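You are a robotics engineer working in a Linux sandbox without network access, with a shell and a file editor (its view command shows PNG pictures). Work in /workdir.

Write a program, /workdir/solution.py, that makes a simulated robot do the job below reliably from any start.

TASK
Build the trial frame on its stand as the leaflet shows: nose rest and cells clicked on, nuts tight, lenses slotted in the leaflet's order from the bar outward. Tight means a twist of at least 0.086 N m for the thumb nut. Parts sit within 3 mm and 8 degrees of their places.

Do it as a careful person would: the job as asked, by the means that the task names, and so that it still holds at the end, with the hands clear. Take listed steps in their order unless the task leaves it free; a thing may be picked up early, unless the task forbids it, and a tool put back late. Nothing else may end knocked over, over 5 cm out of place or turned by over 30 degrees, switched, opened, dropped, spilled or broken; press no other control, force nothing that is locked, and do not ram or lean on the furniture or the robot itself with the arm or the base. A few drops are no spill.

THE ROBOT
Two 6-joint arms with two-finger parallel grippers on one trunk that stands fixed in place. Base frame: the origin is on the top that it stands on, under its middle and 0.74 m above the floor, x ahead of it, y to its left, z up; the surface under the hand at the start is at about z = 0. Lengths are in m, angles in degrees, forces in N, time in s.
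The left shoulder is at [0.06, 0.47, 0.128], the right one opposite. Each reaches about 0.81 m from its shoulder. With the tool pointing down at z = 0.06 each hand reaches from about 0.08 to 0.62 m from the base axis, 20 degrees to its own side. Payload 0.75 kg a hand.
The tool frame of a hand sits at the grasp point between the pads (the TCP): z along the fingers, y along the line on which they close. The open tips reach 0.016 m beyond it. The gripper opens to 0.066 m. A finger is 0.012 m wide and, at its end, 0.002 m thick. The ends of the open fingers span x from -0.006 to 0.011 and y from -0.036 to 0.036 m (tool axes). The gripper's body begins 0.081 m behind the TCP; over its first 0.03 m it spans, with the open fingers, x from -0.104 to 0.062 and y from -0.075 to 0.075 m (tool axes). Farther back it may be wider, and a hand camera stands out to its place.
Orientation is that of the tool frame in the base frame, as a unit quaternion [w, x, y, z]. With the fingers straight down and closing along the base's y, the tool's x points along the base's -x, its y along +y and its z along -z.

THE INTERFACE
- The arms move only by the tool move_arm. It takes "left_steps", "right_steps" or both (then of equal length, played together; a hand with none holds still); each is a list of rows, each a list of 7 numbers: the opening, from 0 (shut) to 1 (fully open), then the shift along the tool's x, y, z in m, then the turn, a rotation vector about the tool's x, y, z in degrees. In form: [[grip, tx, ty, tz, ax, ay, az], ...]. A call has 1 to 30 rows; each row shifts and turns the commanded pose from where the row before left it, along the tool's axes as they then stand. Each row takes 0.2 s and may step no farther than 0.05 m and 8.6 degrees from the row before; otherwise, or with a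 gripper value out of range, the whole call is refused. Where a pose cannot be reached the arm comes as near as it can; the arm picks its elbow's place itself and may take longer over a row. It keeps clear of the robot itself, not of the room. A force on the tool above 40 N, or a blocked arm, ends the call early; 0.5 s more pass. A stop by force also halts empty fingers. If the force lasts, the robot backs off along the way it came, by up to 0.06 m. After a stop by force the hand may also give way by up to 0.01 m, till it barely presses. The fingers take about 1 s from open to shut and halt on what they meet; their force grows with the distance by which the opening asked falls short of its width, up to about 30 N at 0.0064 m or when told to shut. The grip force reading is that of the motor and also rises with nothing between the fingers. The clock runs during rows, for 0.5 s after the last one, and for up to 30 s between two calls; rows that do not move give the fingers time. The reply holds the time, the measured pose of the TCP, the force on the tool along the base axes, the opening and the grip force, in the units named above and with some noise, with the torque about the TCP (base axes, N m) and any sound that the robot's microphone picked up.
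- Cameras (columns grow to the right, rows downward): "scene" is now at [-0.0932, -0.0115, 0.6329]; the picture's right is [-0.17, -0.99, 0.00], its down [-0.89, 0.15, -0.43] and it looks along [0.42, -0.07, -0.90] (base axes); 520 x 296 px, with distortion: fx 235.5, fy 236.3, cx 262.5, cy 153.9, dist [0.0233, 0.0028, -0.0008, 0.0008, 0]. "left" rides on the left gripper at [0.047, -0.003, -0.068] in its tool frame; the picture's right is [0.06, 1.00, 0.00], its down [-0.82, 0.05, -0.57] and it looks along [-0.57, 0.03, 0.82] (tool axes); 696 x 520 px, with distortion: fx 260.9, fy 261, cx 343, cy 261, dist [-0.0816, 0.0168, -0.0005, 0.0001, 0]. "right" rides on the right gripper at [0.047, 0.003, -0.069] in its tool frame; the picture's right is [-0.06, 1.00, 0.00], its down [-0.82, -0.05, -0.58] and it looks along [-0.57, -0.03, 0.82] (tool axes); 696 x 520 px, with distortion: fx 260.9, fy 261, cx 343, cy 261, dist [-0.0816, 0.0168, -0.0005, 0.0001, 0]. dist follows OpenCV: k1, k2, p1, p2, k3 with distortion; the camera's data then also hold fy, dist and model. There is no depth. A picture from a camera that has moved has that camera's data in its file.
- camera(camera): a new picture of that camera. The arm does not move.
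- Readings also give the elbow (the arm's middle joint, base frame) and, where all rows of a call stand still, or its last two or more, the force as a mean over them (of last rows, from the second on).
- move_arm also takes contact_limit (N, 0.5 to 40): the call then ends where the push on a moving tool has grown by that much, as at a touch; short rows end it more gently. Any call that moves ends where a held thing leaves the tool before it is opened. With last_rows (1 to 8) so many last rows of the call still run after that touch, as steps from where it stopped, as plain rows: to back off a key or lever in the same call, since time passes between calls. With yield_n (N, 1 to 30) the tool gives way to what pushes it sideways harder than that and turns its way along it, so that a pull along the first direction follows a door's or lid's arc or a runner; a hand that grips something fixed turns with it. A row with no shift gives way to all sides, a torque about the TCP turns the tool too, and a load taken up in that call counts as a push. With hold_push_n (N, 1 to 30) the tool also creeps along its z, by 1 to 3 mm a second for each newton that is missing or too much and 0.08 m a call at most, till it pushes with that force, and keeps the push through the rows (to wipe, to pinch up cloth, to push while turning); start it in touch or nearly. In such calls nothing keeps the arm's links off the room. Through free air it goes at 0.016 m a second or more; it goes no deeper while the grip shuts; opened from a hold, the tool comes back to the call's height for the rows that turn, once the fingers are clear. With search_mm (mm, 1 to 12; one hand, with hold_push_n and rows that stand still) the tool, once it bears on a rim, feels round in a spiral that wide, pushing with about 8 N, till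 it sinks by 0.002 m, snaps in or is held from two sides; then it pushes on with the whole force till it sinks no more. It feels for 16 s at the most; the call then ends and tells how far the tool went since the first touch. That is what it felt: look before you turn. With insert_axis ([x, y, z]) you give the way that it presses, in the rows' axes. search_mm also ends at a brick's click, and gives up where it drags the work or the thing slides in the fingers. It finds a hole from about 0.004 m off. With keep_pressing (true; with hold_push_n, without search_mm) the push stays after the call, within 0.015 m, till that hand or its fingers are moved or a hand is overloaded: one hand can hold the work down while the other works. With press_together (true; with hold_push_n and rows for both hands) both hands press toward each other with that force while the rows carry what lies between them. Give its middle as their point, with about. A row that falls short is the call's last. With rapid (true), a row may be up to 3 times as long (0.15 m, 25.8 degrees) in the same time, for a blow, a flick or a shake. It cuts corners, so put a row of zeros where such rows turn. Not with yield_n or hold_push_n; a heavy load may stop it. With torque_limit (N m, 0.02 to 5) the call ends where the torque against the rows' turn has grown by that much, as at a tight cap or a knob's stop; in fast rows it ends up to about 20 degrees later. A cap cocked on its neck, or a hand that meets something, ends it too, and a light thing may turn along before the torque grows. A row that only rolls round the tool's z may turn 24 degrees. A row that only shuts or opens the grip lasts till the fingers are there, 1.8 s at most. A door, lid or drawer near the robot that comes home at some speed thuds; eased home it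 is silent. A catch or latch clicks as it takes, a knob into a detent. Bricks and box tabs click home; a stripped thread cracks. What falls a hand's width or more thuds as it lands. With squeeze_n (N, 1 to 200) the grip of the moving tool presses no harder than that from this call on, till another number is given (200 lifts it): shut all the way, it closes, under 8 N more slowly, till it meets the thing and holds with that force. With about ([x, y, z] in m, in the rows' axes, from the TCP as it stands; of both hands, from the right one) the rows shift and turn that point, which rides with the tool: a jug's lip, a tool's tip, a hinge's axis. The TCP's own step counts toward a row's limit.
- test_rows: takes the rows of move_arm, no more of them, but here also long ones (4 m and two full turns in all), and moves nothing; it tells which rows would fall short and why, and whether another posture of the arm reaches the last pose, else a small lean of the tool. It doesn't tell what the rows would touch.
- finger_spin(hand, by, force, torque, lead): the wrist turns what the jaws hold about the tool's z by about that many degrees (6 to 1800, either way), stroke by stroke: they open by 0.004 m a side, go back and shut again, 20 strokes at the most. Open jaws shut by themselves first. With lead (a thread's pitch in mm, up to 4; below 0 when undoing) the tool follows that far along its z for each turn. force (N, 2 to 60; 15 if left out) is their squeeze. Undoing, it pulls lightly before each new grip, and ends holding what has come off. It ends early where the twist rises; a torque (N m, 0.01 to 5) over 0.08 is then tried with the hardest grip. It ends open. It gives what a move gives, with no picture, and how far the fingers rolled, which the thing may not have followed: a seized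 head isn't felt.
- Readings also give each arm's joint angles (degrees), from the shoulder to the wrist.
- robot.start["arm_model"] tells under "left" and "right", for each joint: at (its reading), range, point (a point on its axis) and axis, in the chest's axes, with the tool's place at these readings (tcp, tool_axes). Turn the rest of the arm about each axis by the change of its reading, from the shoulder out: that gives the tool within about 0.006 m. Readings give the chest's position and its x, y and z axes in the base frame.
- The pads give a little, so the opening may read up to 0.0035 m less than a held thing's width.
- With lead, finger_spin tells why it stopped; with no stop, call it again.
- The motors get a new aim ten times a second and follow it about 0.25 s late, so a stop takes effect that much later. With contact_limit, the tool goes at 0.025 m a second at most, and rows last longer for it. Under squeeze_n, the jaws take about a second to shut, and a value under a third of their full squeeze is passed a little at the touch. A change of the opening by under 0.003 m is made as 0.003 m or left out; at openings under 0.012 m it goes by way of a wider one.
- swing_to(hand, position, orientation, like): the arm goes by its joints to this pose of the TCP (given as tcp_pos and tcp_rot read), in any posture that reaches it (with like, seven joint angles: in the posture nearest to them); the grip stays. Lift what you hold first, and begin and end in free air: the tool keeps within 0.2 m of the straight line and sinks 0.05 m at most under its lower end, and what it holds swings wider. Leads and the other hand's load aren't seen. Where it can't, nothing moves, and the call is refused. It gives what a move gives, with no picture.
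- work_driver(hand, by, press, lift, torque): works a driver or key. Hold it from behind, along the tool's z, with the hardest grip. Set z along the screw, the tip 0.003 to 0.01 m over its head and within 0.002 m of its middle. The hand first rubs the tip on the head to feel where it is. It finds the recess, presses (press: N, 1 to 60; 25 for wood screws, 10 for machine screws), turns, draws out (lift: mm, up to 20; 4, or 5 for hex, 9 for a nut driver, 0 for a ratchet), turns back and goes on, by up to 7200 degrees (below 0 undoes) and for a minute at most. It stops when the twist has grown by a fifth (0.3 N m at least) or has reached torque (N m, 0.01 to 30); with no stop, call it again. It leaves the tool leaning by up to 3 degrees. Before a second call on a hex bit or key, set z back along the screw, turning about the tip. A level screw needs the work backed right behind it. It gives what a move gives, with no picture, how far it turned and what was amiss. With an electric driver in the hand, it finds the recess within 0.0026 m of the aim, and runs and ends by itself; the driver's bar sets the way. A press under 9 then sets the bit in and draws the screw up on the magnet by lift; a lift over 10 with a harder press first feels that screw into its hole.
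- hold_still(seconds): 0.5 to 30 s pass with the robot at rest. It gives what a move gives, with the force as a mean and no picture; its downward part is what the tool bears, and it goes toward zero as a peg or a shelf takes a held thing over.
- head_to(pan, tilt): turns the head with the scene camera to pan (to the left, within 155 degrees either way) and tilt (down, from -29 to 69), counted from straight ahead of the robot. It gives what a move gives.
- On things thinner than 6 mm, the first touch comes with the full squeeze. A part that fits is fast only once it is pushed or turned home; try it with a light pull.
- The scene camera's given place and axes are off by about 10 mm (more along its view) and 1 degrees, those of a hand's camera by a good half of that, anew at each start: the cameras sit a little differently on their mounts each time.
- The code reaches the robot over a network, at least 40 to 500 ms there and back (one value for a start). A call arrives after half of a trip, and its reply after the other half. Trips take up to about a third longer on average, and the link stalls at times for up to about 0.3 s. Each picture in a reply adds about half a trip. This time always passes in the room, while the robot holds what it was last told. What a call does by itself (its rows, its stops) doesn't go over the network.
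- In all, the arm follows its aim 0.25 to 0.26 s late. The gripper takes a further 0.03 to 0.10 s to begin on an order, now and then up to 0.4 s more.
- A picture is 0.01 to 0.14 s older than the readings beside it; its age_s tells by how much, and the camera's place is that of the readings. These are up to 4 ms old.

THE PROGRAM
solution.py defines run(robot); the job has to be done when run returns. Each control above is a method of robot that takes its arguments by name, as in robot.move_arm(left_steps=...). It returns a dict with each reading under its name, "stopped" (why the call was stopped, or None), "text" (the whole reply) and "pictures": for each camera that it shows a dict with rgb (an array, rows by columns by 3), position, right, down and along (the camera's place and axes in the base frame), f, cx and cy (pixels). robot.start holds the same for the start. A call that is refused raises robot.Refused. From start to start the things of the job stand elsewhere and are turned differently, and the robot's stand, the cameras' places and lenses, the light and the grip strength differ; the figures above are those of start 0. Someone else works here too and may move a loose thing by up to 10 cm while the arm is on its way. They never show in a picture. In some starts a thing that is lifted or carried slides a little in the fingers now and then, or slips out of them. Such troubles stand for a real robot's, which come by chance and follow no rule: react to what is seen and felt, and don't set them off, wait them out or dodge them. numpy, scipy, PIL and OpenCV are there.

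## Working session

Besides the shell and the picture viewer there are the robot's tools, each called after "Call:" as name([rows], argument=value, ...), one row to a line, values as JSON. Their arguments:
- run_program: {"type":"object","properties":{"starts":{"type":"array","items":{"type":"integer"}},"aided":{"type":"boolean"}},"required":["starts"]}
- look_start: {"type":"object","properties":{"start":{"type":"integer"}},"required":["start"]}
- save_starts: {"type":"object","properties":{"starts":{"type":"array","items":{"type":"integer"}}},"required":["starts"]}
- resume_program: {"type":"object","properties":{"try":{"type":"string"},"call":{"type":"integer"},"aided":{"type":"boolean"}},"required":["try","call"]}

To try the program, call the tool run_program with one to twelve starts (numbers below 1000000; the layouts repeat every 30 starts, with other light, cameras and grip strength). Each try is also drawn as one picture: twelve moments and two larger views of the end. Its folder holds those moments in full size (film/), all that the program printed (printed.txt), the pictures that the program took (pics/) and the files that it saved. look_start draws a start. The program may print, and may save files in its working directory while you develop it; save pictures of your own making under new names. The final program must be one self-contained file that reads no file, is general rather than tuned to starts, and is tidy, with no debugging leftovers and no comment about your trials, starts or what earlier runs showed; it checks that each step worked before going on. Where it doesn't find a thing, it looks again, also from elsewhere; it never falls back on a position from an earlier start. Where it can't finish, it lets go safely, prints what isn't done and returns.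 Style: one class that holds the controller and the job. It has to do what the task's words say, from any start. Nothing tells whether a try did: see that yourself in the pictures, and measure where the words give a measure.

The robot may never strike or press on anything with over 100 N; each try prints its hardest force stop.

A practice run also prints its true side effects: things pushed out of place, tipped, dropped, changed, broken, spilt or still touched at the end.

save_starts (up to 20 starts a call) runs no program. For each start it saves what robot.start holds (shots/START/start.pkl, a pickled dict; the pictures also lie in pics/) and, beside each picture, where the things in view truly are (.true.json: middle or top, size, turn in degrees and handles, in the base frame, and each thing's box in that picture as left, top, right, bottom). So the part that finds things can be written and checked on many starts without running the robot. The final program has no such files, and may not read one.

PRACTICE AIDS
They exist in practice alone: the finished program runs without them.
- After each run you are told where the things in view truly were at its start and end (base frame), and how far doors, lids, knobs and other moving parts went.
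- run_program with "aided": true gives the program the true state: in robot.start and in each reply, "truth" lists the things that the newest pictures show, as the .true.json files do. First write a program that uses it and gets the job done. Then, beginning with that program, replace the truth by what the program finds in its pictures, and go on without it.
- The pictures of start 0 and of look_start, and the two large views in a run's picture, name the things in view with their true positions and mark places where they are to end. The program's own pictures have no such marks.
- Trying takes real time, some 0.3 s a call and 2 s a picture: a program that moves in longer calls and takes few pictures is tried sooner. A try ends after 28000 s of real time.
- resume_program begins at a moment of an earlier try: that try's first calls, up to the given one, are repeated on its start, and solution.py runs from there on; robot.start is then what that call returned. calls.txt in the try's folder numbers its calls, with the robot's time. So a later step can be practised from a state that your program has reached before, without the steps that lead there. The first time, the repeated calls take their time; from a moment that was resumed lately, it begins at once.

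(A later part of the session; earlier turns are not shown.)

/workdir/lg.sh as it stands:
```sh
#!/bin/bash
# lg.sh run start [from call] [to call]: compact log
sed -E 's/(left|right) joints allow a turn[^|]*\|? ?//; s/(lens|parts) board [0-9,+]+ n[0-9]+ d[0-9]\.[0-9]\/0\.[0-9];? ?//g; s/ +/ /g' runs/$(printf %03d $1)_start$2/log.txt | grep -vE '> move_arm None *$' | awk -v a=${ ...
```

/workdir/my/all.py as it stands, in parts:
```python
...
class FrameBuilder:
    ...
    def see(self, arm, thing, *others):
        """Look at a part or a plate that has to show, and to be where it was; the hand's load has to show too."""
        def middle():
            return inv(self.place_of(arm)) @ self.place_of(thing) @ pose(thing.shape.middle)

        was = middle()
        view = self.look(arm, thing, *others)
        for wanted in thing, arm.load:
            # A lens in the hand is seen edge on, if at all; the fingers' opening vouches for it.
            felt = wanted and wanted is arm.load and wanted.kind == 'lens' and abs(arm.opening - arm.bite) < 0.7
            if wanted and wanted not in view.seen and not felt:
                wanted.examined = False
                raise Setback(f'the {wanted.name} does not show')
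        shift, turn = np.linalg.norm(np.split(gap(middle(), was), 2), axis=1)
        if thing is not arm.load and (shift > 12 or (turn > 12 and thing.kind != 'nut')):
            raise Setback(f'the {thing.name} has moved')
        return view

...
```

Call:
run_program(starts=[15,17,18,22,23,25,27,28,29,56,30,42], aided=true)

```text
start 15: the program ran to its end; ended at 976 s after 701 calls; force stops 0; side effects: none; picture: runs/020_start15/film.png
truly, at the start (base frame, m): trial frame stand middle [0.294, 0.003, 0.041], turned 3.0 degrees; bridge bar middle [0.387, -0.204, 0.032], turned -90.0 degrees; side arm middle [0.316, 0.333, 0.033], turned -92.0 degrees; side arm middle [0.314, 0.295, 0.033], turned -92.0 degrees; minus sphere lens middle [0.317, -0.202, 0.038], turned -90.0 degrees; plus sphere lens middle [0.257, -0.139, 0.038], turned -90.0 degrees; minus cylinder lens middle [0.256, -0.263, 0.038], turned -90.0 degrees; plus cylinder lens middle [0.317, -0.14, 0.038], turned -90.0 degrees; filter lens middle [0.257, -0.201, 0.038], turned -90.0 degrees; prism lens middle [0.316, -0.264, 0.038], turned -90.0 degrees; nose rest middle [0.255, 0.16, 0.014], turned -159.0 degrees; lens cell middle [0.392, 0.249, 0.028], turned 92.0 degrees; thumb nut middle [0.326, 0.226, 0.014], turned -138.0 degrees; lens cell middle [0.387, 0.137, 0.018], turned 45.0 degrees; thumb nut middle [0.279, 0.252, 0.014], turned -92.0 degrees; trial lens board middle [0.325, -0.204, 0.012], turned -90.0 degrees
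truly, at the end (base frame, m): trial frame stand middle [0.291, 0.006, 0.041], turned 1.0 degrees; bridge bar middle [0.292, -0.025, 0.08], turned -1.0 degrees; side arm middle [0.232, 0.038, 0.061], turned -9.0 degrees; side arm middle [0.36, 0.031, 0.074], turned 1.0 degrees; minus sphere lens middle [0.317, -0.202, 0.038], turned -90.0 degrees; plus sphere lens middle [0.257, -0.139, 0.038], turned -90.0 degrees; minus cylinder lens middle [0.256, -0.263, 0.038], turned -90.0 degrees; plus cylinder lens middle [0.317, -0.14, 0.038], turned -90.0 degrees; filter lens middle [0.257, -0.201, 0.038], turned -90.0 degrees; prism lens middle [0.316, -0.264, 0.038], turned -90.0 degrees; nose rest middle [0.292, -0.021, 0.065], turned -1.0 degrees; lens cell middle [0.261, -0.04, 0.053], turned 0.0 degrees; lens cell middle [0.324, -0.041, 0.056], turned -1.0 degrees; thumb nut middle [0.221, -0.023, 0.087], turned -76.0 degrees; trial lens board middle [0.325, -0.204, 0.012], turned -90.0 degrees; trial frame leaflet middle [0.597, 0.022, 0.133], turned -96.0 degrees

start 17: the program ran to its end; ended at 367 s after 215 calls; force stops 0; side effects: none; picture: runs/020_start17/film.png
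truly, at the start (base frame, m): trial frame stand middle [0.238, 0.028, 0.041], turned -105.0 degrees; bridge bar middle [0.39, -0.213, 0.032], turned -85.0 degrees; side arm middle [0.321, 0.333, 0.033], turned -90.0 degrees; side arm middle [0.321, 0.295, 0.033], turned -90.0 degrees; minus sphere lens middle [0.32, -0.217, 0.038], turned -85.0 degrees; plus sphere lens middle [0.255, -0.16, 0.038], turned -85.0 degrees; minus cylinder lens middle [0.266, -0.284, 0.038], turned -85.0 degrees; plus cylinder lens middle [0.315, -0.155, 0.038], turned -85.0 degrees; filter lens middle [0.261, -0.222, 0.038], turned -85.0 degrees; prism lens middle [0.326, -0.279, 0.038], turned -85.0 degrees; nose rest middle [0.298, 0.176, 0.016], turned -153.0 degrees; lens cell middle [0.355, 0.231, 0.028], turned -95.0 degrees; thumb nut middle [0.247, 0.251, 0.014], turned -90.0 degrees; lens cell middle [0.394, 0.122, 0.02], turned -33.0 degrees; thumb nut middle [0.417, 0.278, 0.014], turned -27.0 degrees; trial lens board middle [0.329, -0.218, 0.012], turned -85.0 degrees
truly, at the end (base frame, m): trial frame stand middle [0.239, 0.03, 0.041], turned -105.0 degrees; bridge bar middle [0.21, 0.038, 0.076], turned -105.0 degrees; side arm middle [0.321, 0.333, 0.033], turned -90.0 degrees; side arm middle [0.321, 0.295, 0.033], turned -90.0 degrees; minus sphere lens middle [0.321, -0.217, 0.038], turned -85.0 degrees; plus sphere lens middle [0.255, -0.16, 0.038], turned -85.0 degrees; minus cylinder lens middle [0.266, -0.284, 0.038], turned -85.0 degrees; plus cylinder lens middle [0.315, -0.155, 0.038], turned -85.0 degrees; filter lens middle [0.261, -0.222, 0.038], turned -85.0 degrees; prism lens middle [0.326, -0.279, 0.038], turned -85.0 degrees; nose rest middle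 [0.215, 0.036, 0.062], turned -105.0 degrees; lens cell middle [0.289, 0.255, 0.023], turned -99.0 degrees; thumb nut middle [0.247, 0.251, 0.014], turned -90.0 degrees; lens cell middle [0.394, 0.122, 0.02], turned -33.0 degrees; thumb nut middle [0.417, 0.278, 0.014], turned -27.0 degrees; frame parts board middle [0.322, 0.253, 0.035], turned -90.0 degrees

start 18: the program ran to its end; ended at 1760 s after 1145 calls; force stops 0; side effects: none; picture: runs/020_start18/film.png
truly, at the start (base frame, m): trial frame stand middle [0.298, 0.069, 0.041], turned -92.0 degrees; bridge bar middle [0.38, -0.195, 0.032], turned -98.0 degrees; side arm middle [0.323, 0.39, 0.033], turned -94.0 degrees; side arm middle [0.321, 0.352, 0.033], turned -94.0 degrees; minus sphere lens middle [0.311, -0.184, 0.038], turned -98.0 degrees; plus sphere lens middle [0.259, -0.114, 0.038], turned -98.0 degrees; minus cylinder lens middle [0.243, -0.237, 0.038], turned -98.0 degrees; plus cylinder lens middle [0.319, -0.122, 0.038], turned -98.0 degrees; filter lens middle [0.251, -0.176, 0.038], turned -98.0 degrees; prism lens middle [0.303, -0.245, 0.038], turned -98.0 degrees; nose rest middle [0.232, 0.208, 0.012], turned -173.0 degrees; lens cell middle [0.407, 0.296, 0.02], turned -164.0 degrees; thumb nut middle [0.227, 0.285, 0.014], turned -103.0 degrees; lens cell middle [0.307, 0.224, 0.028], turned 54.0 degrees; thumb nut middle [0.285, 0.31, 0.014], turned -94.0 degrees; trial lens board middle [0.318, -0.187, 0.012], turned -98.0 degrees
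truly, at the end (base frame, m): trial frame stand middle [0.302, 0.059, 0.041], turned -88.0 degrees; bridge bar middle [0.272, 0.058, 0.076], turned -88.0 degrees; side arm middle [0.339, -0.009, 0.067], turned -88.0 degrees; side arm middle [0.333, 0.131, 0.067], turned -88.0 degrees; minus sphere lens middle [0.258, 0.092, 0.051], turned -88.0 degrees; plus sphere lens middle [0.261, 0.028, 0.051], turned -88.0 degrees; minus cylinder lens middle [0.251, 0.092, 0.051], turned -88.0 degrees; plus cylinder lens middle [0.255, 0.028, 0.051], turned -87.0 degrees; filter lens middle [0.244, 0.088, 0.051], turned -87.0 degrees; prism lens middle [0.247, 0.027, 0.051], turned -88.0 degrees; nose rest middle [0.278, 0.059, 0.062], turned -88.0 degrees; lens cell middle [0.262, 0.026, 0.048], turned -87.0 degrees; thumb nut middle [0.275, -0.011, 0.086], turned -31.0 degrees; lens cell middle [0.259, 0.09, 0.048], turned -88.0 degrees; thumb nut middle [0.269, 0.128, 0.086], turned -127.0 degrees; orange t-shirt middle [0.302, 0.537, 0.028], its own corners (two of the hem, then the upper outer ends) [[0.239, 0.555, 0.002], [0.267, 0.468, 0.002], [0.298, 0.441, 0.001], [0.258, 0.619, 0.001]], the middle of its top edge [0.401, 0.516, 0.002], 20% lying open

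start 22: the program ran to its end; ended at 1551 s after 1208 calls; force stops 0; side effects: none; picture: runs/020_start22/film.png
truly, at the start (base frame, m): trial frame stand middle [0.309, 0.008, 0.041], turned -90.0 degrees; bridge bar middle [0.384, -0.234, 0.032], turned -95.0 degrees; side arm middle [0.298, 0.335, 0.033], turned -90.0 degrees; side arm middle [0.298, 0.297, 0.033], turned -90.0 degrees; minus sphere lens middle [0.314, -0.226, 0.038], turned -95.0 degrees; plus sphere lens middle [0.26, -0.159, 0.038], turned -95.0 degrees; minus cylinder lens middle [0.249, -0.282, 0.038], turned -95.0 degrees; plus cylinder lens middle [0.32, -0.164, 0.038], turned -95.0 degrees; filter lens middle [0.254, -0.22, 0.038], turned -95.0 degrees; prism lens middle [0.309, -0.287, 0.038], turned -95.0 degrees; nose rest middle [0.234, 0.189, 0.04], turned -90.0 degrees; lens cell middle [0.391, 0.251, 0.028], turned 91.0 degrees; thumb nut middle [0.3, 0.218, 0.014], turned 91.0 degrees; lens cell middle [0.317, 0.167, 0.02], turned -115.0 degrees; thumb nut middle [0.265, 0.253, 0.014], turned -90.0 degrees; frame parts board middle [0.3, 0.255, 0.035], turned -90.0 degrees
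truly, at the end (base frame, m): trial frame stand middle [0.314, 0.001, 0.041], turned -92.0 degrees; bridge bar middle [0.284, 0.002, 0.076], turned -92.0 degrees; side arm middle [0.345, -0.07, 0.067], turned -92.0 degrees; side arm middle [0.35, 0.07, 0.067], turned -92.0 degrees; minus sphere lens middle [0.312, -0.226, 0.038], turned -95.0 degrees; plus sphere lens middle [0.258, -0.159, 0.038], turned -95.0 degrees; minus cylinder lens middle [0.247, -0.282, 0.038], turned -95.0 degrees; plus cylinder lens middle [0.318, -0.164, 0.038], turned -95.0 degrees; filter lens middle [0.252, -0.22, 0.038], turned -95.0 degrees; prism lens middle [0.307, -0.287, 0.038], turned -95.0 degrees; nose rest middle [0.289, 0.002, 0.062], turned -93.0 degrees; lens cell middle [0.273, 0.035, 0.048], turned -92.0 degrees; thumb nut middle [0.281, -0.067, 0.088], turned -71.0 degrees; lens cell middle [0.271, -0.029, 0.048], turned -92.0 degrees; thumb nut middle [0.286, 0.072, 0.086], turned -126.0 degrees; trial lens board middle [0.32, -0.228, 0.012], turned -95.0 degrees

start 23: the program ran to its end; ended at 1559 s after 1036 calls; force stops 0; side effects: trial prism is still touched; picture: runs/020_start23/film.png
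truly, at the start (base frame, m): trial frame stand middle [0.272, -0.006, 0.041], turned 4.0 degrees; bridge bar middle [0.384, -0.207, 0.032], turned -90.0 degrees; side arm middle [0.321, 0.333, 0.033], turned -90.0 degrees; side arm middle [0.321, 0.295, 0.033], turned -90.0 degrees; minus sphere lens middle [0.314, -0.205, 0.038], turned -90.0 degrees; plus sphere lens middle [0.254, -0.143, 0.038], turned -90.0 degrees; minus cylinder lens middle [0.254, -0.267, 0.038], turned -90.0 degrees; plus cylinder lens middle [0.314, -0.143, 0.038], turned -90.0 degrees; filter lens middle [0.254, -0.205, 0.038], turned -90.0 degrees; prism lens middle [0.314, -0.267, 0.038], turned -90.0 degrees; nose rest middle [0.338, 0.254, 0.016], turned -180.0 degrees; lens cell middle [0.39, 0.158, 0.02], turned -99.0 degrees; thumb nut middle [0.232, 0.261, 0.014], turned -31.0 degrees; lens cell middle [0.3, 0.125, 0.017], turned -60.0 degrees; thumb nut middle [0.253, 0.131, 0.006], turned -139.0 degrees; trial lens board middle [0.322, -0.207, 0.012], turned -90.0 degrees
truly, at the end (base frame, m): trial frame stand middle [0.272, -0.006, 0.041], turned 4.0 degrees; bridge bar middle [0.275, -0.036, 0.076], turned 4.0 degrees; side arm middle [0.201, 0.023, 0.072], turned 4.0 degrees; side arm middle [0.34, 0.033, 0.072], turned 4.0 degrees; minus sphere lens middle [0.245, -0.05, 0.05], turned 5.0 degrees; plus sphere lens middle [0.308, -0.045, 0.05], turned 5.0 degrees; minus cylinder lens middle [0.245, -0.057, 0.05], turned 5.0 degrees; plus cylinder lens middle [0.305, -0.052, 0.05], turned 4.0 degrees; filter lens middle [0.243, -0.064, 0.05], turned 4.0 degrees; prism lens middle [0.22, 0.017, 0.175], turned 178.0 degrees; nose rest middle [0.274, -0.03, 0.062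], turned 4.0 degrees; lens cell middle [0.243, -0.048, 0.048], turned 4.0 degrees; thumb nut middle [0.205, -0.042, 0.086], turned 76.0 degrees; lens cell middle [0.307, -0.044, 0.048], turned 4.0 degrees; thumb nut middle [0.344, -0.032, 0.086], turned -63.0 degrees; frame parts board middle [0.322, 0.253, 0.035], turned -90.0 degrees

start 25: the program ran to its end; ended at 1940 s after 1464 calls; force stops 0; side effects: none; picture: runs/020_start25/film.png
truly, at the start (base frame, m): trial frame stand middle [0.276, -0.073, 0.041], turned -22.0 degrees; bridge bar middle [0.388, -0.343, 0.032], turned -103.0 degrees; side arm middle [0.321, 0.233, 0.033], turned -90.0 degrees; side arm middle [0.321, 0.195, 0.033], turned -90.0 degrees; minus sphere lens middle [0.32, -0.325, 0.038], turned -103.0 degrees; plus sphere lens middle [0.276, -0.251, 0.038], turned -103.0 degrees; minus cylinder lens middle [0.247, -0.371, 0.038], turned -103.0 degrees; plus cylinder lens middle [0.335, -0.265, 0.038], turned -103.0 degrees; filter lens middle [0.262, -0.311, 0.038], turned -103.0 degrees; prism lens middle [0.306, -0.385, 0.038], turned -103.0 degrees; nose rest middle [0.275, 0.091, 0.016], turned -91.0 degrees; lens cell middle [0.407, 0.143, 0.028], turned -72.0 degrees; thumb nut middle [0.224, 0.194, 0.014], turned -44.0 degrees; lens cell middle [0.323, 0.098, 0.042], turned -90.0 degrees; thumb nut middle [0.227, 0.145, 0.014], turned 164.0 degrees; frame parts board middle [0.322, 0.153, 0.035], turned -90.0 degrees
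truly, at the end (base frame, m): trial frame stand middle [0.279, -0.06, 0.041], turned -19.0 degrees; bridge bar middle [0.27, -0.089, 0.076], turned -19.0 degrees; side arm middle [0.355, -0.05, 0.072], turned -16.0 degrees; side arm middle [0.224, -0.007, 0.068], turned -18.0 degrees; minus sphere lens middle [0.234, -0.089, 0.05], turned -20.0 degrees; plus sphere lens middle [0.295, -0.109, 0.05], turned -20.0 degrees; minus cylinder lens middle [0.232, -0.096, 0.05], turned -20.0 degrees; plus cylinder lens middle [0.293, -0.116, 0.05], turned -19.0 degrees; filter lens middle [0.23, -0.102, 0.049], turned -20.0 degrees; prism lens middle [0.291, -0.122, 0.049], turned -20.0 degrees; nose rest middle [0.272, -0.083, 0.063], turned -18.0 degrees; lens cell middle [0.297, -0.108, 0.048], turned -19.0 degrees; thumb nut middle [0.336, -0.112, 0.086], turned 89.0 degrees; lens cell middle [0.237, -0.088, 0.048], turned -19.0 degrees; thumb nut middle [0.167, 0.057, 0.006], turned -172.0 degrees; orange t-shirt middle [0.302, 0.387, 0.028], its own corners (two of the hem, then the upper outer ends) [[0.239, 0.405, 0.002], [0.268, 0.318, 0.002], [0.298, 0.291, 0.001], [0.258, 0.469, 0.001]], the middle of its top edge [0.402, 0.366, 0.002], 20% lying open

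start 27: the program ran to its end; ended at 1689 s after 1007 calls; force stops 0; side effects: none; picture: runs/020_start27/film.png
truly, at the start (base frame, m): trial frame stand middle [0.338, 0.012, 0.041], turned -176.0 degrees; bridge bar middle [0.386, -0.233, 0.032], turned -96.0 degrees; side arm middle [0.338, 0.337, 0.033], turned -90.0 degrees; side arm middle [0.338, 0.299, 0.033], turned -90.0 degrees; minus sphere lens middle [0.316, -0.223, 0.038], turned -96.0 degrees; plus sphere lens middle [0.263, -0.155, 0.038], turned -96.0 degrees; minus cylinder lens middle [0.25, -0.278, 0.038], turned -96.0 degrees; plus cylinder lens middle [0.323, -0.162, 0.038], turned -96.0 degrees; filter lens middle [0.257, -0.217, 0.038], turned -96.0 degrees; prism lens middle [0.309, -0.285, 0.038], turned -96.0 degrees; nose rest middle [0.272, 0.191, 0.04], turned -90.0 degrees; lens cell middle [0.401, 0.255, 0.028], turned -112.0 degrees; thumb nut middle [0.277, 0.241, 0.014], turned -87.0 degrees; lens cell middle [0.324, 0.156, 0.028], turned -3.0 degrees; thumb nut middle [0.397, 0.133, 0.006], turned -48.0 degrees; trial lens board middle [0.324, -0.226, 0.012], turned -96.0 degrees
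truly, at the end (base frame, m): trial frame stand middle [0.35, -0.016, 0.041], turned -162.0 degrees; bridge bar middle [0.341, 0.012, 0.076], turned -162.0 degrees; side arm middle [0.294, -0.07, 0.067], turned -161.0 degrees; side arm middle [0.427, -0.026, 0.067], turned -162.0 degrees; minus sphere lens middle [0.369, 0.035, 0.051], turned -162.0 degrees; plus sphere lens middle [0.305, 0.013, 0.051], turned -161.0 degrees; minus cylinder lens middle [0.367, 0.041, 0.051], turned -162.0 degrees; plus cylinder lens middle [0.305, 0.021, 0.051], turned -161.0 degrees; filter lens middle [0.364, 0.048, 0.051], turned -162.0 degrees; prism lens middle [0.303, 0.028, 0.051], turned -162.0 degrees; nose rest middle [0.343, 0.007, 0.062], turned -161.0 degrees; lens cell middle [0.307, 0.013, 0.048], turned -161.0 degrees; thumb nut middle [0.407, 0.035, 0.086], turned -163.0 degrees; lens cell middle [0.368, 0.033, 0.048], turned -162.0 degrees; thumb nut middle [0.274, -0.01, 0.086], turned -73.0 degrees; orange t-shirt middle [0.302, 0.487, 0.028], its own corners (two of the hem, then the upper outer ends) [[0.239, 0.505, 0.002], [0.268, 0.418, 0.002], [0.298, 0.391, 0.001], [0.258, 0.569, 0.001]], the middle of its top edge [0.402, 0.466, 0.002], 20% lying open

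start 28: the program ran to its end; ended at 2030 s after 1229 calls; force stops 0; side effects: none; picture: runs/020_start28/film.png
truly, at the start (base frame, m): trial frame stand middle [0.326, 0.017, 0.041], turned -168.0 degrees; bridge bar middle [0.385, -0.232, 0.032], turned -92.0 degrees; side arm middle [0.415, 0.262, 0.01], turned -88.0 degrees; side arm middle [0.321, 0.295, 0.033], turned -90.0 degrees; minus sphere lens middle [0.315, -0.228, 0.038], turned -92.0 degrees; plus sphere lens middle [0.257, -0.164, 0.038], turned -92.0 degrees; minus cylinder lens middle [0.253, -0.288, 0.038], turned -92.0 degrees; plus cylinder lens middle [0.317, -0.166, 0.038], turned -92.0 degrees; filter lens middle [0.255, -0.226, 0.038], turned -92.0 degrees; prism lens middle [0.313, -0.29, 0.038], turned -92.0 degrees; nose rest middle [0.256, 0.187, 0.04], turned -90.0 degrees; lens cell middle [0.405, 0.147, 0.018], turned -44.0 degrees; thumb nut middle [0.305, 0.141, 0.006], turned 71.0 degrees; lens cell middle [0.323, 0.198, 0.042], turned -90.0 degrees; thumb nut middle [0.211, 0.2, 0.007], turned 89.0 degrees; frame parts board middle [0.322, 0.253, 0.035], turned -90.0 degrees
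truly, at the end (base frame, m): trial frame stand middle [0.334, -0.001, 0.041], turned -166.0 degrees; bridge bar middle [0.328, 0.025, 0.079], turned -168.0 degrees; side arm middle [0.275, -0.052, 0.068], turned -166.0 degrees; plus cylinder lens middle [0.2, 0.019, 0.016], turned 30.0 degrees; filter lens middle [0.255, -0.227, 0.038], turned -91.0 degrees; prism lens middle [0.313, -0.29, 0.038], turned -91.0 degrees; thumb nut middle [0.259, 0.01, 0.086], turned 152.0 degrees; orange t-shirt middle [0.302, 0.487, 0.028], its own corners (two of the hem, then the upper outer ends) [[0.239, 0.505, 0.002], [0.268, 0.418, 0.002], [0.298, 0.391, 0.001], [0.258, 0.569, 0.001]], the middle of its top edge [0.402, 0.466, 0.002], 20% lying open; frame parts board middle [0.322, 0.253, 0.035], turned -90.0 degrees; trial lens board middle [0.323, -0.231, 0.012], turned -91.0 degrees; trial frame leaflet middle [0.589, -0.018, 0.133], turned -88.0 degrees

start 29: the program ran to its end; ended at 1179 s after 836 calls; force stops 0; side effects: none; picture: runs/020_start29/film.png
truly, at the start (base frame, m): trial frame stand middle [0.256, -0.023, 0.041], turned 174.0 degrees; bridge bar middle [0.383, -0.25, 0.032], turned -79.0 degrees; side arm middle [0.334, 0.29, 0.033], turned -90.0 degrees; side arm middle [0.334, 0.252, 0.033], turned -90.0 degrees; minus sphere lens middle [0.314, -0.261, 0.038], turned -79.0 degrees; plus sphere lens middle [0.243, -0.212, 0.038], turned -79.0 degrees; minus cylinder lens middle [0.266, -0.333, 0.038], turned -79.0 degrees; plus cylinder lens middle [0.302, -0.2, 0.038], turned -79.0 degrees; filter lens middle [0.255, -0.272, 0.038], turned -79.0 degrees; prism lens middle [0.325, -0.322, 0.038], turned -79.0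 degrees; nose rest middle [0.263, 0.172, 0.016], turned 159.0 degrees; lens cell middle [0.402, 0.155, 0.042], turned -90.0 degrees; thumb nut middle [0.414, 0.222, 0.014], turned -116.0 degrees; lens cell middle [0.336, 0.155, 0.042], turned -90.0 degrees; thumb nut middle [0.393, 0.091, 0.006], turned 72.0 degrees; trial lens board middle [0.322, -0.262, 0.012], turned -79.0 degrees
truly, at the end (base frame, m): trial frame stand middle [0.311, 0.019, 0.041], turned 89.0 degrees; bridge bar middle [0.353, 0.021, 0.076], turned 82.0 degrees; side arm middle [0.283, -0.033, 0.096], turned 77.0 degrees; side arm middle [0.3, 0.09, 0.07], turned 90.0 degrees; minus sphere lens middle [0.313, -0.261, 0.038], turned -79.0 degrees; plus sphere lens middle [0.243, -0.212, 0.038], turned -79.0 degrees; minus cylinder lens middle [0.266, -0.333, 0.038], turned -79.0 degrees; plus cylinder lens middle [0.302, -0.2, 0.038], turned -79.0 degrees; filter lens middle [0.255, -0.272, 0.038], turned -79.0 degrees; prism lens middle [0.325, -0.322, 0.038], turned -79.0 degrees; nose rest middle [0.342, 0.022, 0.066], turned 82.0 degrees; lens cell middle [0.348, -0.012, 0.048], turned 82.0 degrees; thumb nut middle [0.347, -0.048, 0.089], turned -163.0 degrees; lens cell middle [0.357, 0.051, 0.045], turned 82.0 degrees; thumb nut middle [0.158, -0.004, 0.006], turned 175.0 degrees; trial frame leaflet middle [0.554, 0.041, 0.133], turned -91.0 degrees

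start 56: the program ran to its end; ended at 1483 s after 931 calls; force stops 0; side effects: none; picture: runs/020_start56/film.png
truly, at the start (base frame, m): trial frame stand middle [0.31, -0.005, 0.041], turned -2.0 degrees; bridge bar middle [0.373, -0.243, 0.032], turned -102.0 degrees; side arm middle [0.313, 0.327, 0.033], turned -87.0 degrees; side arm middle [0.315, 0.289, 0.033], turned -87.0 degrees; minus sphere lens middle [0.305, -0.226, 0.038], turned -102.0 degrees; plus sphere lens middle [0.259, -0.153, 0.038], turned -102.0 degrees; minus cylinder lens middle [0.233, -0.274, 0.038], turned -102.0 degrees; plus cylinder lens middle [0.318, -0.166, 0.038], turned -102.0 degrees; filter lens middle [0.246, -0.214, 0.038], turned -102.0 degrees; prism lens middle [0.292, -0.287, 0.038], turned -102.0 degrees; nose rest middle [0.225, 0.145, 0.014], turned -154.0 degrees; lens cell middle [0.386, 0.164, 0.02], turned -129.0 degrees; thumb nut middle [0.412, 0.262, 0.014], turned 59.0 degrees; lens cell middle [0.322, 0.192, 0.042], turned -87.0 degrees; thumb nut middle [0.363, 0.259, 0.014], turned -2.0 degrees; trial lens board middle [0.312, -0.23, 0.012], turned -102.0 degrees
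truly, at the end (base frame, m): trial frame stand middle [0.31, 0.014, 0.041], turned -4.0 degrees; bridge bar middle [0.308, -0.015, 0.076], turned -4.0 degrees; side arm middle [0.383, 0.043, 0.067], turned -4.0 degrees; side arm middle [0.243, 0.054, 0.067], turned -4.0 degrees; minus sphere lens middle [0.273, -0.026, 0.051], turned -4.0 degrees; plus sphere lens middle [0.337, -0.03, 0.051], turned -4.0 degrees; minus cylinder lens middle [0.273, -0.033, 0.051], turned -4.0 degrees; plus cylinder lens middle [0.337, -0.037, 0.051], turned -4.0 degrees; filter lens middle [0.272, -0.039, 0.051], turned -4.0 degrees; prism lens middle [0.337, -0.044, 0.051], turned -4.0 degrees; nose rest middle [0.309, -0.01, 0.062], turned -4.0 degrees; lens cell middle [0.339, -0.029, 0.048], turned -4.0 degrees; thumb nut middle [0.238, -0.01, 0.086], turned -175.0 degrees; lens cell middle [0.275, -0.024, 0.048], turned -4.0 degrees; thumb nut middle [0.378, -0.02, 0.086], turned 53.0 degrees; orange t-shirt middle [0.302, 0.487, 0.028], its own corners (two of the hem, then the upper outer ends) [[0.239, 0.505, 0.002], [0.268, 0.418, 0.002], [0.298, 0.391, 0.001], [0.258, 0.569, 0.001]], the middle of its top edge [0.402, 0.466, 0.002], 20% lying open

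start 30: the program ran to its end; ended at 993 s after 613 calls; force stops 0; side effects: none; picture: runs/020_start30/film.png
truly, at the start (base frame, m): trial frame stand middle [0.295, 0.013, 0.041], turned 15.0 degrees; bridge bar middle [0.382, -0.227, 0.032], turned -91.0 degrees; side arm middle [0.325, 0.34, 0.033], turned -88.0 degrees; side arm middle [0.326, 0.302, 0.033], turned -88.0 degrees; minus sphere lens middle [0.312, -0.224, 0.038], turned -91.0 degrees; plus sphere lens middle [0.253, -0.16, 0.038], turned -91.0 degrees; minus cylinder lens middle [0.25, -0.284, 0.038], turned -91.0 degrees; plus cylinder lens middle [0.313, -0.162, 0.038], turned -91.0 degrees; filter lens middle [0.252, -0.222, 0.038], turned -91.0 degrees; prism lens middle [0.31, -0.286, 0.038], turned -91.0 degrees; nose rest middle [0.23, 0.168, 0.012], turned 170.0 degrees; lens cell middle [0.397, 0.207, 0.042], turned -88.0 degrees; thumb nut middle [0.24, 0.238, 0.014], turned -47.0 degrees; lens cell middle [0.304, 0.175, 0.028], turned -19.0 degrees; thumb nut middle [0.386, 0.257, 0.014], turned -19.0 degrees; trial lens board middle [0.32, -0.226, 0.012], turned -91.0 degrees
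truly, at the end (base frame, m): trial frame stand middle [0.298, 0.017, 0.041], turned 17.0 degrees; bridge bar middle [0.31, -0.012, 0.083], turned 20.0 degrees; side arm middle [0.355, 0.071, 0.069], turned 19.0 degrees; side arm middle [0.223, 0.024, 0.069], turned 19.0 degrees; minus sphere lens middle [0.312, -0.224, 0.038], turned -91.0 degrees; plus sphere lens middle [0.253, -0.16, 0.038], turned -91.0 degrees; minus cylinder lens middle [0.25, -0.284, 0.038], turned -91.0 degrees; plus cylinder lens middle [0.313, -0.162, 0.038], turned -91.0 degrees; filter lens middle [0.252, -0.222, 0.038], turned -91.0 degrees; prism lens middle [0.31, -0.286, 0.038], turned -91.0 degrees; nose rest middle [0.309, -0.008, 0.068], turned 19.0 degrees; lens cell middle [0.285, -0.036, 0.056], turned 19.0 degrees; thumb nut middle [0.143, -0.075, 0.006], turned -14.0 degrees; lens cell middle [0.345, -0.014, 0.057], turned 21.0 degrees; thumb nut middle [0.376, 0.012, 0.093], turned -77.0 degrees; orange t-shirt middle [0.302, 0.487, 0.028], its own corners (two of the hem, then the upper outer ends) [[0.239, 0.505, 0.002], [0.268, 0.418, 0.002], [0.298, 0.391, 0.001], [0.258, 0.569, 0.001]], the middle of its top edge [0.402, 0.466, 0.002], 20% lying open

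start 42: the program ran to its end; ended at 1331 s after 714 calls; force stops 0; side effects: none; picture: runs/020_start42/film.png
truly, at the start (base frame, m): trial frame stand middle [0.309, 0.013, 0.041], turned -10.0 degrees; bridge bar middle [0.384, -0.207, 0.032], turned -90.0 degrees; side arm middle [0.479, 0.326, 0.012], turned -91.0 degrees; side arm middle [0.321, 0.297, 0.033], turned -93.0 degrees; minus sphere lens middle [0.314, -0.205, 0.038], turned -90.0 degrees; plus sphere lens middle [0.254, -0.143, 0.038], turned -90.0 degrees; minus cylinder lens middle [0.254, -0.267, 0.038], turned -90.0 degrees; plus cylinder lens middle [0.314, -0.143, 0.038], turned -90.0 degrees; filter lens middle [0.254, -0.205, 0.038], turned -90.0 degrees; prism lens middle [0.314, -0.267, 0.038], turned -90.0 degrees; nose rest middle [0.397, 0.252, 0.016], turned -104.0 degrees; lens cell middle [0.383, 0.197, 0.042], turned -93.0 degrees; thumb nut middle [0.221, 0.253, 0.014], turned -152.0 degrees; lens cell middle [0.294, 0.183, 0.028], turned -20.0 degrees; thumb nut middle [0.356, 0.141, 0.007], turned 1.0 degrees; frame parts board middle [0.319, 0.255, 0.035], turned -93.0 degrees
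truly, at the end (base frame, m): trial frame stand middle [0.311, 0.013, 0.041], turned -11.0 degrees; bridge bar middle [0.305, -0.024, 0.076], turned -17.0 degrees; side arm middle [0.134, 0.102, 0.02], turned 91.0 degrees; side arm middle [0.264, 0.055, 0.068], turned -23.0 degrees; minus sphere lens middle [0.175, 0.007, 0.016], turned -60.0 degrees; plus sphere lens middle [0.254, -0.143, 0.038], turned -90.0 degrees; minus cylinder lens middle [0.254, -0.267, 0.038], turned -90.0 degrees; plus cylinder lens middle [0.314, -0.143, 0.038], turned -90.0 degrees; filter lens middle [0.254, -0.205, 0.038], turned -90.0 degrees; prism lens middle [0.314, -0.267, 0.038], turned -90.0 degrees; nose rest middle [0.307, -0.018, 0.062], turned -17.0 degrees; lens cell middle [0.271, -0.025, 0.049], turned -17.0 degrees; thumb nut middle [0.238, -0.003, 0.086], turned 57.0 degrees; lens cell middle [0.332, -0.044, 0.049], turned -17.0 degrees; thumb nut middle [0.356, 0.141, 0.007], turned 1.0 degrees; orange t-shirt middle [0.302, 0.487, 0.028], its own corners (two of the hem, then the upper outer ends) [[0.239, 0.505, 0.002], [0.268, 0.418, 0.002], [0.298, 0.391, 0.001], [0.258, 0.569, 0.001]], the middle of its top edge [0.402, 0.466, 0.002], 20% lying open
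```

```bash
cd /workdir; for s in 15 17 18 22 23 25 27 28 29 56 30 42; do echo "== $s: $(grep -E 'SETBACK|NOWAY|SKIPPED|Error|heard: [^s]' runs/020_start$s/log.txt | sed -E 's/^ *[0-9]+ c([0-9]+) +(SETBACK )?(the )?/\1 /; s/does not/!/; s/ +/ /g; s/right /R/; s/left /L/; s/> move_arm None//' | cut -c1-70 | tr '\n' ';')"; done
```

```text
== 15: 490 Larm was stopped: stopped in row 7 (left hand): the held thing lef;505 Larm was stopped: stopped in row 15 (left hand): the held thing le;520 Larm was stopped: stopped in row 11 (left hand): the held thing le;525 bar is not as it was;546 Rarm was stopped: stopped in row 6 (right hand): the held thing Lt;550 bar is not as it was;584 bar ! go home;622 bar is not as it was;657 Lhand ! come into line;673 bar ! go home;700 bar ! go home;701 no hand gets at the bar;701 no hand gets at the bar;701 no hand gets at the bar;701 no hand gets at the bar;701 no hand gets at the bar;701 no hand gets at the bar;701 no hand gets at the bar;701 no hand gets at the bar;701 no hand gets at the bar;701 no hand gets at the bar;701 no hand gets at the bar;701 no hand gets at the bar;701 no hand gets at the bar;701 no hand gets at the bar;701 no hand gets at the bar;701 no hand gets at the bar;701 no hand gets at the bar;701 no hand gets at the bar;
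== 17: 47 bar ! go in;185 NOWAY Lcell;191 NOWAY Lcell;197 NOWAY Lcell;203 NOWAY Lcell;209 NOWAY Lcell;215 NOWAY Lcell;
== 18: 57 bar ! go in;72 bar ! go in;99 bar ! go in;121 bar ! go in;431 Lside arm ! go in;445 Lside arm ! go in;458 Lside arm ! go in;770 Larm was stopped: stopped in row 6 (left hand): the held thing lef;785 Larm was stopped: stopped in row 6 (left hand): the held thing lef;809 Larm was stopped: stopped in row 6 (left hand): the held thing lef;824 Larm was stopped: stopped in row 8 (left hand): the held thing lef;839 Larm was stopped: stopped in row 6 (left hand): the held thing lef;854 Larm was stopped: stopped in row 8 (left hand): the held thing lef;869 Larm was stopped: stopped in row 14 (left hand): the held thing le;890 Larm was stopped: stopped in row 14 (left hand): the held thing le;906 SKIPPED Rnut the Larm was stopped: stopped in row 6 (left hand): t;
== 22: 287 Lside arm ! go in;365 Lnut ! show;369 Lnut ! show;374 Lnut ! show;463 Larm was stopped: stopped in row 14 (left hand): the held thing le;479 Larm was stopped: stopped in row 6 (left hand): the held thing lef;494 Larm was stopped: stopped in row 11 (left hand): the held thing le;509 SKIPPED Lnut the left arm was stopped: stopped in row 8 (left hand;
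== 23: 386 Rside arm ! go home;561 Rnut ! show;836 blue lens ! go in;939 Rhand ! come into line;947 white lens ! show;956 white lens ! show;970 white lens has moved;1014 white lens ! show;1026 white lens ! show;1036 SKIPPED white lens the white lens ! show;TypeError: 'NoneType' object is not subscriptable;
== 25: 103 nose rest ! go in;122 nose rest ! go in;135 nose rest ! go in;190 Lcell ! go in;205 Lcell ! go in;208 bar is not as it was;303 Rcell ! go in;306 bar is not as it was;339 bar ! go home;353 bar ! go home;373 bar ! go home;387 bar ! go home;401 bar ! go home;415 bar ! go home;435 bar ! go home;449 bar ! go home;463 bar ! go home;477 bar ! go home;503 bar ! go home;517 bar ! go home;534 bar ! go home;592 Rcell ! show;755 Lnut ! show;778 Lnut ! go in;790 Lnut ! go in;805 Lnut ! go in;819 Lnut ! go in;832 Lnut ! go in;845 Lnut ! go in;859 Lnut ! go in;873 Lnut ! go in;887 Lnut ! go in;901 Lnut ! go in;913 SKIPPED Lnut the left nut ! go in;1064 Rarm was stopped: stopped in row 15 (right hand): the held thing ;1080 Rarm was stopped: stopped in row 6 (right hand): the held thing L;1096 Rarm was stopped: stopped in row 6 (right hand): the held thing L;1111 Rarm was stopped: stopped in row 6 (right hand): the held thing L;1134 Rarm was stopped: stopped in row 6 (right hand): the held thing L;1150 Rarm was stopped: stopped in row 6 (right hand): the held thing L;1172 Rarm was stopped: stopped in row 6 (right hand): the held thing L;1188 Rarm was stopped: stopped in row 7 (right hand): the held thing L;1210 SKIPPED Rnut the right arm was stopped: stopped in row 6 (right h;
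== 27: 59 bar ! go in;391 Lnut ! show;527 Lhand ! come into line;597 Larm was stopped: stopped in row 14 (left hand): the held thing le;643 Rnut ! show;760 Larm was stopped: stopped in row 15 (left hand): the held thing le;782 Larm was stopped: stopped in row 7 (left hand): the held thing lef;797 SKIPPED Rnut the Larm was stopped: stopped in row 9 (left hand): t;
== 28: 493 Larm was stopped: stopped in row 6 (left hand): the held thing lef;516 Larm was stopped: stopped in row 6 (left hand): the held thing lef;532 Larm was stopped: stopped in row 5 (left hand): the held thing lef;547 Larm was stopped: stopped in row 5 (left hand): the held thing lef;567 Larm was stopped: stopped in row 15 (left hand): the held thing le;584 Larm was stopped: stopped in row 10 (left hand): the held thing le;618 Larm was stopped: stopped in row 15 (left hand): the held thing le;634 SKIPPED Lnut the left arm was stopped: stopped in row 7 (left hand;644 Rnut ! show;773 Larm was stopped: stopped in row 13 (left hand): the held thing le;789 Larm was stopped: stopped in row 6 (left hand): the held thing lef;804 Larm was stopped: stopped in row 7 (left hand): the held thing lef;820 Larm was stopped: stopped in row 6 (left hand): the held thing lef;835 Larm was stopped: stopped in row 8 (left hand): the held thing lef;857 Larm was stopped: stopped in row 6 (left hand): the held thing lef;872 SKIPPED Rnut the Larm was stopped: stopped in row 6 (left hand): t;972 yellow lens ! go in;977 stand ! show;1112 bar is not as it was;1132 NOWAY bar;1188 blue lens is not between the fingers as it should be;1207 blue lens is not between the fingers as it should be;1228 blue lens is not between the fingers as it should be; if s.now>LIMIT: raise TimeoutError;TimeoutError;
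== 29: 152 Lcell ! go in;155 Lcell ! show;352 Lnut ! show;466 Larm was stopped: stopped in row 15 (left hand): the held thing le;491 bar is not as it was;519 bar ! go home;533 bar ! go home;548 bar ! go home;562 bar ! go home;576 bar ! go home;590 bar ! go home;617 bar ! go home;631 bar ! go home;645 bar ! go home;659 bar ! go home;675 bar ! go home;693 bar is not as it was;765 SKIPPED Lnut the Rarm was stopped: stopped in row 4 (right hand): ;777 Rnut ! show;801 bar is not as it was;822 NOWAY bar;829 NOWAY bar;836 NOWAY bar;
== 56: 376 Larm was stopped: stopped in row 15 (left hand): the held thing le;392 Larm was stopped: stopped in row 8 (left hand): the held thing lef;409 Larm was stopped: stopped in row 6 (left hand): the held thing lef;425 Larm was stopped: stopped in row 6 (left hand): the held thing lef;448 Larm was stopped: stopped in row 14 (left hand): the held thing le;452 bar is not as it was;475 Rarm was stopped: stopped in row 7 (right hand): the held thing Lt;490 Rarm was stopped: stopped in row 7 (right hand): the held thing Lt;508 SKIPPED Lnut the Rarm was stopped: stopped in row 7 (right hand): ;519 Rnut ! show;624 Rarm was stopped: stopped in row 15 (right hand): the held thing L;640 Rarm was stopped: stopped in row 13 (right hand): the held thing L;656 Rarm was stopped: stopped in row 6 (right hand): the held thing Lt;678 Rarm was stopped: stopped in row 6 (right hand): the held thing Lt;695 Rarm was stopped: stopped in row 6 (right hand): the held thing Lt;710 Rarm was stopped: stopped in row 6 (right hand): the held thing Lt;726 SKIPPED Rnut the right arm was stopped: stopped in row 6 (right ha;
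== 30: 348 Lnut ! show;355 Lnut ! show;362 Lnut ! show;369 Lnut ! show;376 Lnut ! show;383 Lnut ! show;390 SKIPPED Lnut the left nut ! show;540 Rarm was stopped: stopped in row 12 (right hand): the held thing L;554 Rarm was stopped: stopped in row 7 (right hand): the held thing Lt;569 Rarm was stopped: stopped in row 9 (right hand): the held thing Lt;573 bar is not as it was;581 NOWAY bar;588 NOWAY bar;595 NOWAY bar;601 NOWAY bar;607 NOWAY bar;613 NOWAY bar;
== 42: 320 Rside arm ! show;329 Rside arm ! show;338 Rside arm ! show;348 Rside arm ! show;357 Rside arm ! show;366 Rside arm ! show;375 SKIPPED Rside arm the right side arm ! show;482 Larm was stopped: stopped in row 13 (left hand): the held thing le;540 Larm was stopped: stopped in row 10 (left hand): the held thing le;557 Larm was stopped: stopped in row 8 (left hand): the held thing lef;573 Larm was stopped: stopped in row 6 (left hand): the held thing lef;595 Larm was stopped: stopped in row 6 (left hand): the held thing lef;612 Larm was stopped: stopped in row 6 (left hand): the held thing lef;663 bar is not as it was;684 NOWAY bar;690 NOWAY bar;696 NOWAY bar;702 NOWAY bar;708 NOWAY bar;714 NOWAY bar;
```

```bash
cd /workdir; for s in 18 56; do grep -E "TIGHTEN|stroke|twist|sits" runs/020_start$s/log.txt | awk '/TIGHTEN/{p=1} p{print} /sits/{p=0}' | sed -E 's/ +/ /g' | awk '/twist/{printf "%s/%s ",$4,$5; next} {print}' | cut -c1-330 | head -40; done
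```

```text
 865 c578 TIGHTEN left nut
 894 c597 stroke 312.00 14.30 -0.001 [ 3.2 -2. 2.6] [ 0.3 -0.3 0.6]
 902 c599 stroke 312.00 14.60 0.009 [ 1.3 -1.7 1.1] [ 0.2 -0.9 1.2]
 910 c601 stroke 312.00 14.60 0.007 [-1.1 3.1 0.7] [ 0.5 -0.7 1.3]
 916 c605 sits True [-0.1 0.6 2.2] 1.18 [2.2]
 916 c605 TIGHTEN left nut
 936 c619 stroke 312.00 14.60 -0.015 [ 2.1 -2.9 4.9] [-1.2 -1.4 2.7]
 945 c621 stroke 312.00 14.30 0.001 [ 0.6 -1.2 0. ] [-1.4 -0.9 2.9]
 953 c623 stroke 312.00 14.60 -0.013 [ 1.2 -1.9 0.6] [-1.5 -1. 2.7]
 959 c627 sits True [-0.1 0.1 0.7] 1.22 [0.7]
 959 c627 TIGHTEN left nut
 978 c640 stroke 312.00 15.40 0.035 [ 0.3 -0.8 0.3] [-0.8 -0.3 1.3]
0.048/0.39 0.025/0.23 -0.025/0.08 -0.027/0.03 -0.022/-0.03 0.014/0.14 0.076/0.35 0.069/0.48 0.158/0.45 0.100/0.45 0.100/0.40 0.136/0.32 0.130/0.35 0.141/0.47 0.207/1.00 0.128/0.30 0.160/0.85 0.194/0.69 0.168/0.75 0.188/0.40 0.241/0.95  1010 c665 sits True [-0.1 -0.1 0.2] 0.69 [0.2]
 1077 c703 TIGHTEN right nut
 1109 c725 stroke 312.00 14.60 0.028 [-1.2 1.7 1.3] [ 0.8 0.8 -0.1]
 1117 c727 stroke 312.00 14.30 0.007 [ 2.4 -6. 1.4] [ 0.5 0.7 -0.2]
 1125 c729 stroke 312.00 14.60 0.014 [ 0.1 -1.8 0.5] [ 0.1 0.1 -2.4]
 1132 c733 sits True [0. 0. 3.] 0.17 [3.]
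 1132 c733 TIGHTEN right nut
 1152 c746 stroke 312.00 14.60 -0.001 [ 0.6 -1.7 2.5] [ 0.6 -0.6 1.7]
 1161 c748 stroke 312.00 14.60 0.041 [-1.7 4. -0.4] [-0.1 -0.1 2.1]
 1169 c750 stroke 312.00 14.90 0.032 [-3.3 6.4 0. ] [-0.5 0.6 2.9]
 1176 c754 sits True [-0.1 -0.1 1.5] 0.43 [1.5]
 1176 c754 TIGHTEN right nut
 1197 c768 stroke 312.00 14.30 0.101 [ 1.7 -4.2 0.3] [ 2. -1. -1.]
 1205 c771 TIGHTEN right nut
 1226 c786 TIGHTEN right nut
 1258 c810 TIGHTEN right nut
 1278 c825 TIGHTEN right nut
 1300 c840 TIGHTEN right nut
 1321 c855 TIGHTEN right nut
 1343 c870 TIGHTEN right nut
 1374 c891 TIGHTEN right nut
 1446 c939 sits True [0.3 0.6 0. ] 2.79 [0.]
 504 c316 TIGHTEN left nut
 524 c328 stroke 312.00 14.40 -0.013 [ 1.3 -3.6 0.7] [ 0.5 0. -0. ]
 532 c330 stroke 312.00 14.40 0.042 [-1.7 4.7 0.5] [ 0.5 -0.2 0.1]
 541 c332 stroke 312.00 14.40 0.047 [ 1.8 -4.2 0.6] [ 0.5 -0.2 -0. ]
 547 c336 sits True [-0.1 0.2 3.6] 1.17 [3.6]
 547 c336 TIGHTEN left nut
 567 c349 stroke 312.00 14.40 0.037 [-0.5 -1.6 -0.4] [-0. 0.7 2.2]
 575 c351 stroke 312.00 14.40 0.007 [ 1.1 -5. 1.6] [0. 0.2 2.5]
 583 c353 stroke 312.00 14.40 0.018 [ 0.3 -2.3 0.3] [-0.6 0.5 3. ]
 589 c357 sits True [-0.2 0.2 2. ] 1.24 [2.]
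 589 c357 TIGHTEN left nut
 618 c377 TIGHTEN left nut
 644 c394 TIGHTEN left nut
 666 c410 TIGHTEN left nut
 688 c426 TIGHTEN left nut
 721 c449 TIGHTEN left nut
 743 c460 TIGHTEN left nut
 766 c476 TIGHTEN left nut
 788 c492 TIGHTEN left nut
 910 c561 sits True [-0. -0. 4.6] 0.46 [4.6]
 910 c561 TIGHTEN right nut
 945 c582 stroke 312.00 15.20 -0.023 [-0.4 0. -0.3] [-0.1 1. 2.7]
 953 c584 stroke 312.00 14.40 -0.007 [-0.1 1.4 -0.4] [0.1 0.9 2.8]
 961 c586 stroke 312.00 14.40 0.022 [3.6 6. 0.7] [0.2 1.1 2.1]
 968 c590 sits True [-0.1 0.2 2.7] 0.69 [2.7]
 968 c590 TIGHTEN right nut
 986 c603 stroke 312.00 14.40 0.034 [0.1 1.2 0.2] [-1.3 0.5 3.3]
 994 c605 stroke 312.00 14.40 0.018 [1.6 1.2 0.7] [-1.2 0.5 3.5]
 1002 c607 stroke 312.00 14.40 0.050 [1.6 2.7 0.7] [-1.6 1.1 3.5]
 1009 c611 sits True [0. 0.1 0.3] 0.70 [0.3]
 1009 c611 TIGHTEN right nut
 1031 c625 TIGHTEN right nut
 1056 c641 TIGHTEN right nut
 1078 c657 TIGHTEN right nut
 1106 c679 TIGHTEN right nut
 1128 c696 TIGHTEN right nut
 1147 c711 TIGHTEN right nut
 1220 c760 sits True [-0.3 0.1 0. ] 1.52 [0.]
```

```bash
cd /workdir; W=330 ./lg.sh 20 56 357 380; echo; W=200 ./lg.sh 20 56 426 462; grep -n "" runs/020_start56/calls.txt | sed -n '374,378p' | cut -c1-300
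```

```text
c357 #76 L stand 73,73 n531 d0.7/0.1; bar 52,52 n265 d0.7/0.2; left nut 48,50 n73 d0.7/1.5
c357 sits True [-0.2 0.2 2. ] 1.24 [2.]
c357 TIGHTEN left nut
c359 #77 L stand 72,73 n523 d1.2/0.2; bar 55,55 n281 d1.1/0.1; left nut 51,51 n71 d1.0/0.5
c361 #78 L stand 72,71 n551 d0.4/0.1; bar 53,53 n280 d0.4/0.2; left nut 52,53 n73 d0.5/0.4
c366 aside [0.9]
c372 aside [0.7]
c373 lower -0.00 -0.50 [ 2.1 -5.9 2. ] [-0.9 0.4 0. ]
c376 > move_arm stopped in row 15 (left hand): the held thing left the tool; the commanded pose is now the measured one stopped in row 15 (left hand): the held thing left the tool; the commanded pose is now the measured one
c376 SETBACK the left arm was stopped: stopped in row 15 (left hand): the held thing left the tool; the commanded pose is now the measured one
c376 RECOVER
c377 TIGHTEN left nut
c380 #79 L stand 75,75 n380 d3.1/0.9; bar 62,64 n221 d3.5/1.1; left nut 49,49 n64 d4.3/0.9

c426 TIGHTEN left nut
c429 #85 L stand 59,59 n547 d1.2/0.2; bar 49,48 n169 d1.2/0.6; left nut 52,52 n68 d1.3/0.5
c431 #86 L stand 56,57 n608 d0.6/0.2; bar 47,45 n182 d0.6/0.4; left nut 51,51 n75 d0.5/0.4
c436 aside [1.1]
c442 aside [0.5]
c443 lower -0.00 1.87 [ 2. -7.4 1.5] [ 0.5 -0.8 0. ]
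c444 lower -1.87 1.79 [-1.7 2.6 1. ] [-0.2 1.6 0. ]
c445 lower -3.66 -2.44 [ 3. -8.7 -0.3] [-0.5 -0.6 0. ]
c448 > move_arm stopped in row 14 (left hand): the held thing left the tool; the commanded pose is now the measured one stopped in row 14 (left hand): the held thing left the tool; the commanded pose 
c448 SETBACK the left arm was stopped: stopped in row 14 (left hand): the held thing left the tool; the commanded pose is now the measured one
c448 RECOVER
c449 TIGHTEN left nut
c452 #87 L stand 68,68 n369 d1.4/0.3; bar 48,64 n202 d2.6/1.3; left nut 48,49 n66 d3.4/1.3
c452 SETBACK the bar is not as it was
c452 RECOVER
c453 EXAMINE bar
c453 PARK left
c456 #88 R stand 67,66 n541 d0.5/0.3; 
c458 #89 R stand 63,63 n567 d1.8/0.4; 
c460 #90 R stand 65,65 n402 d1.1/0.5; 
c460 TIGHTEN left nut
c462 #91 R stand 66,66 n364 d1.1/0.1; bar 56,58 n280 d1.0/0.2; left nut 48,49 n62 d1.1/0.2
374:374 609.9 s move_arm
375:375 611.1 s move_arm
376:376 616.4 s move_arm
377:377 618.1 s move_arm
378:378 621.2 s swing_to
```

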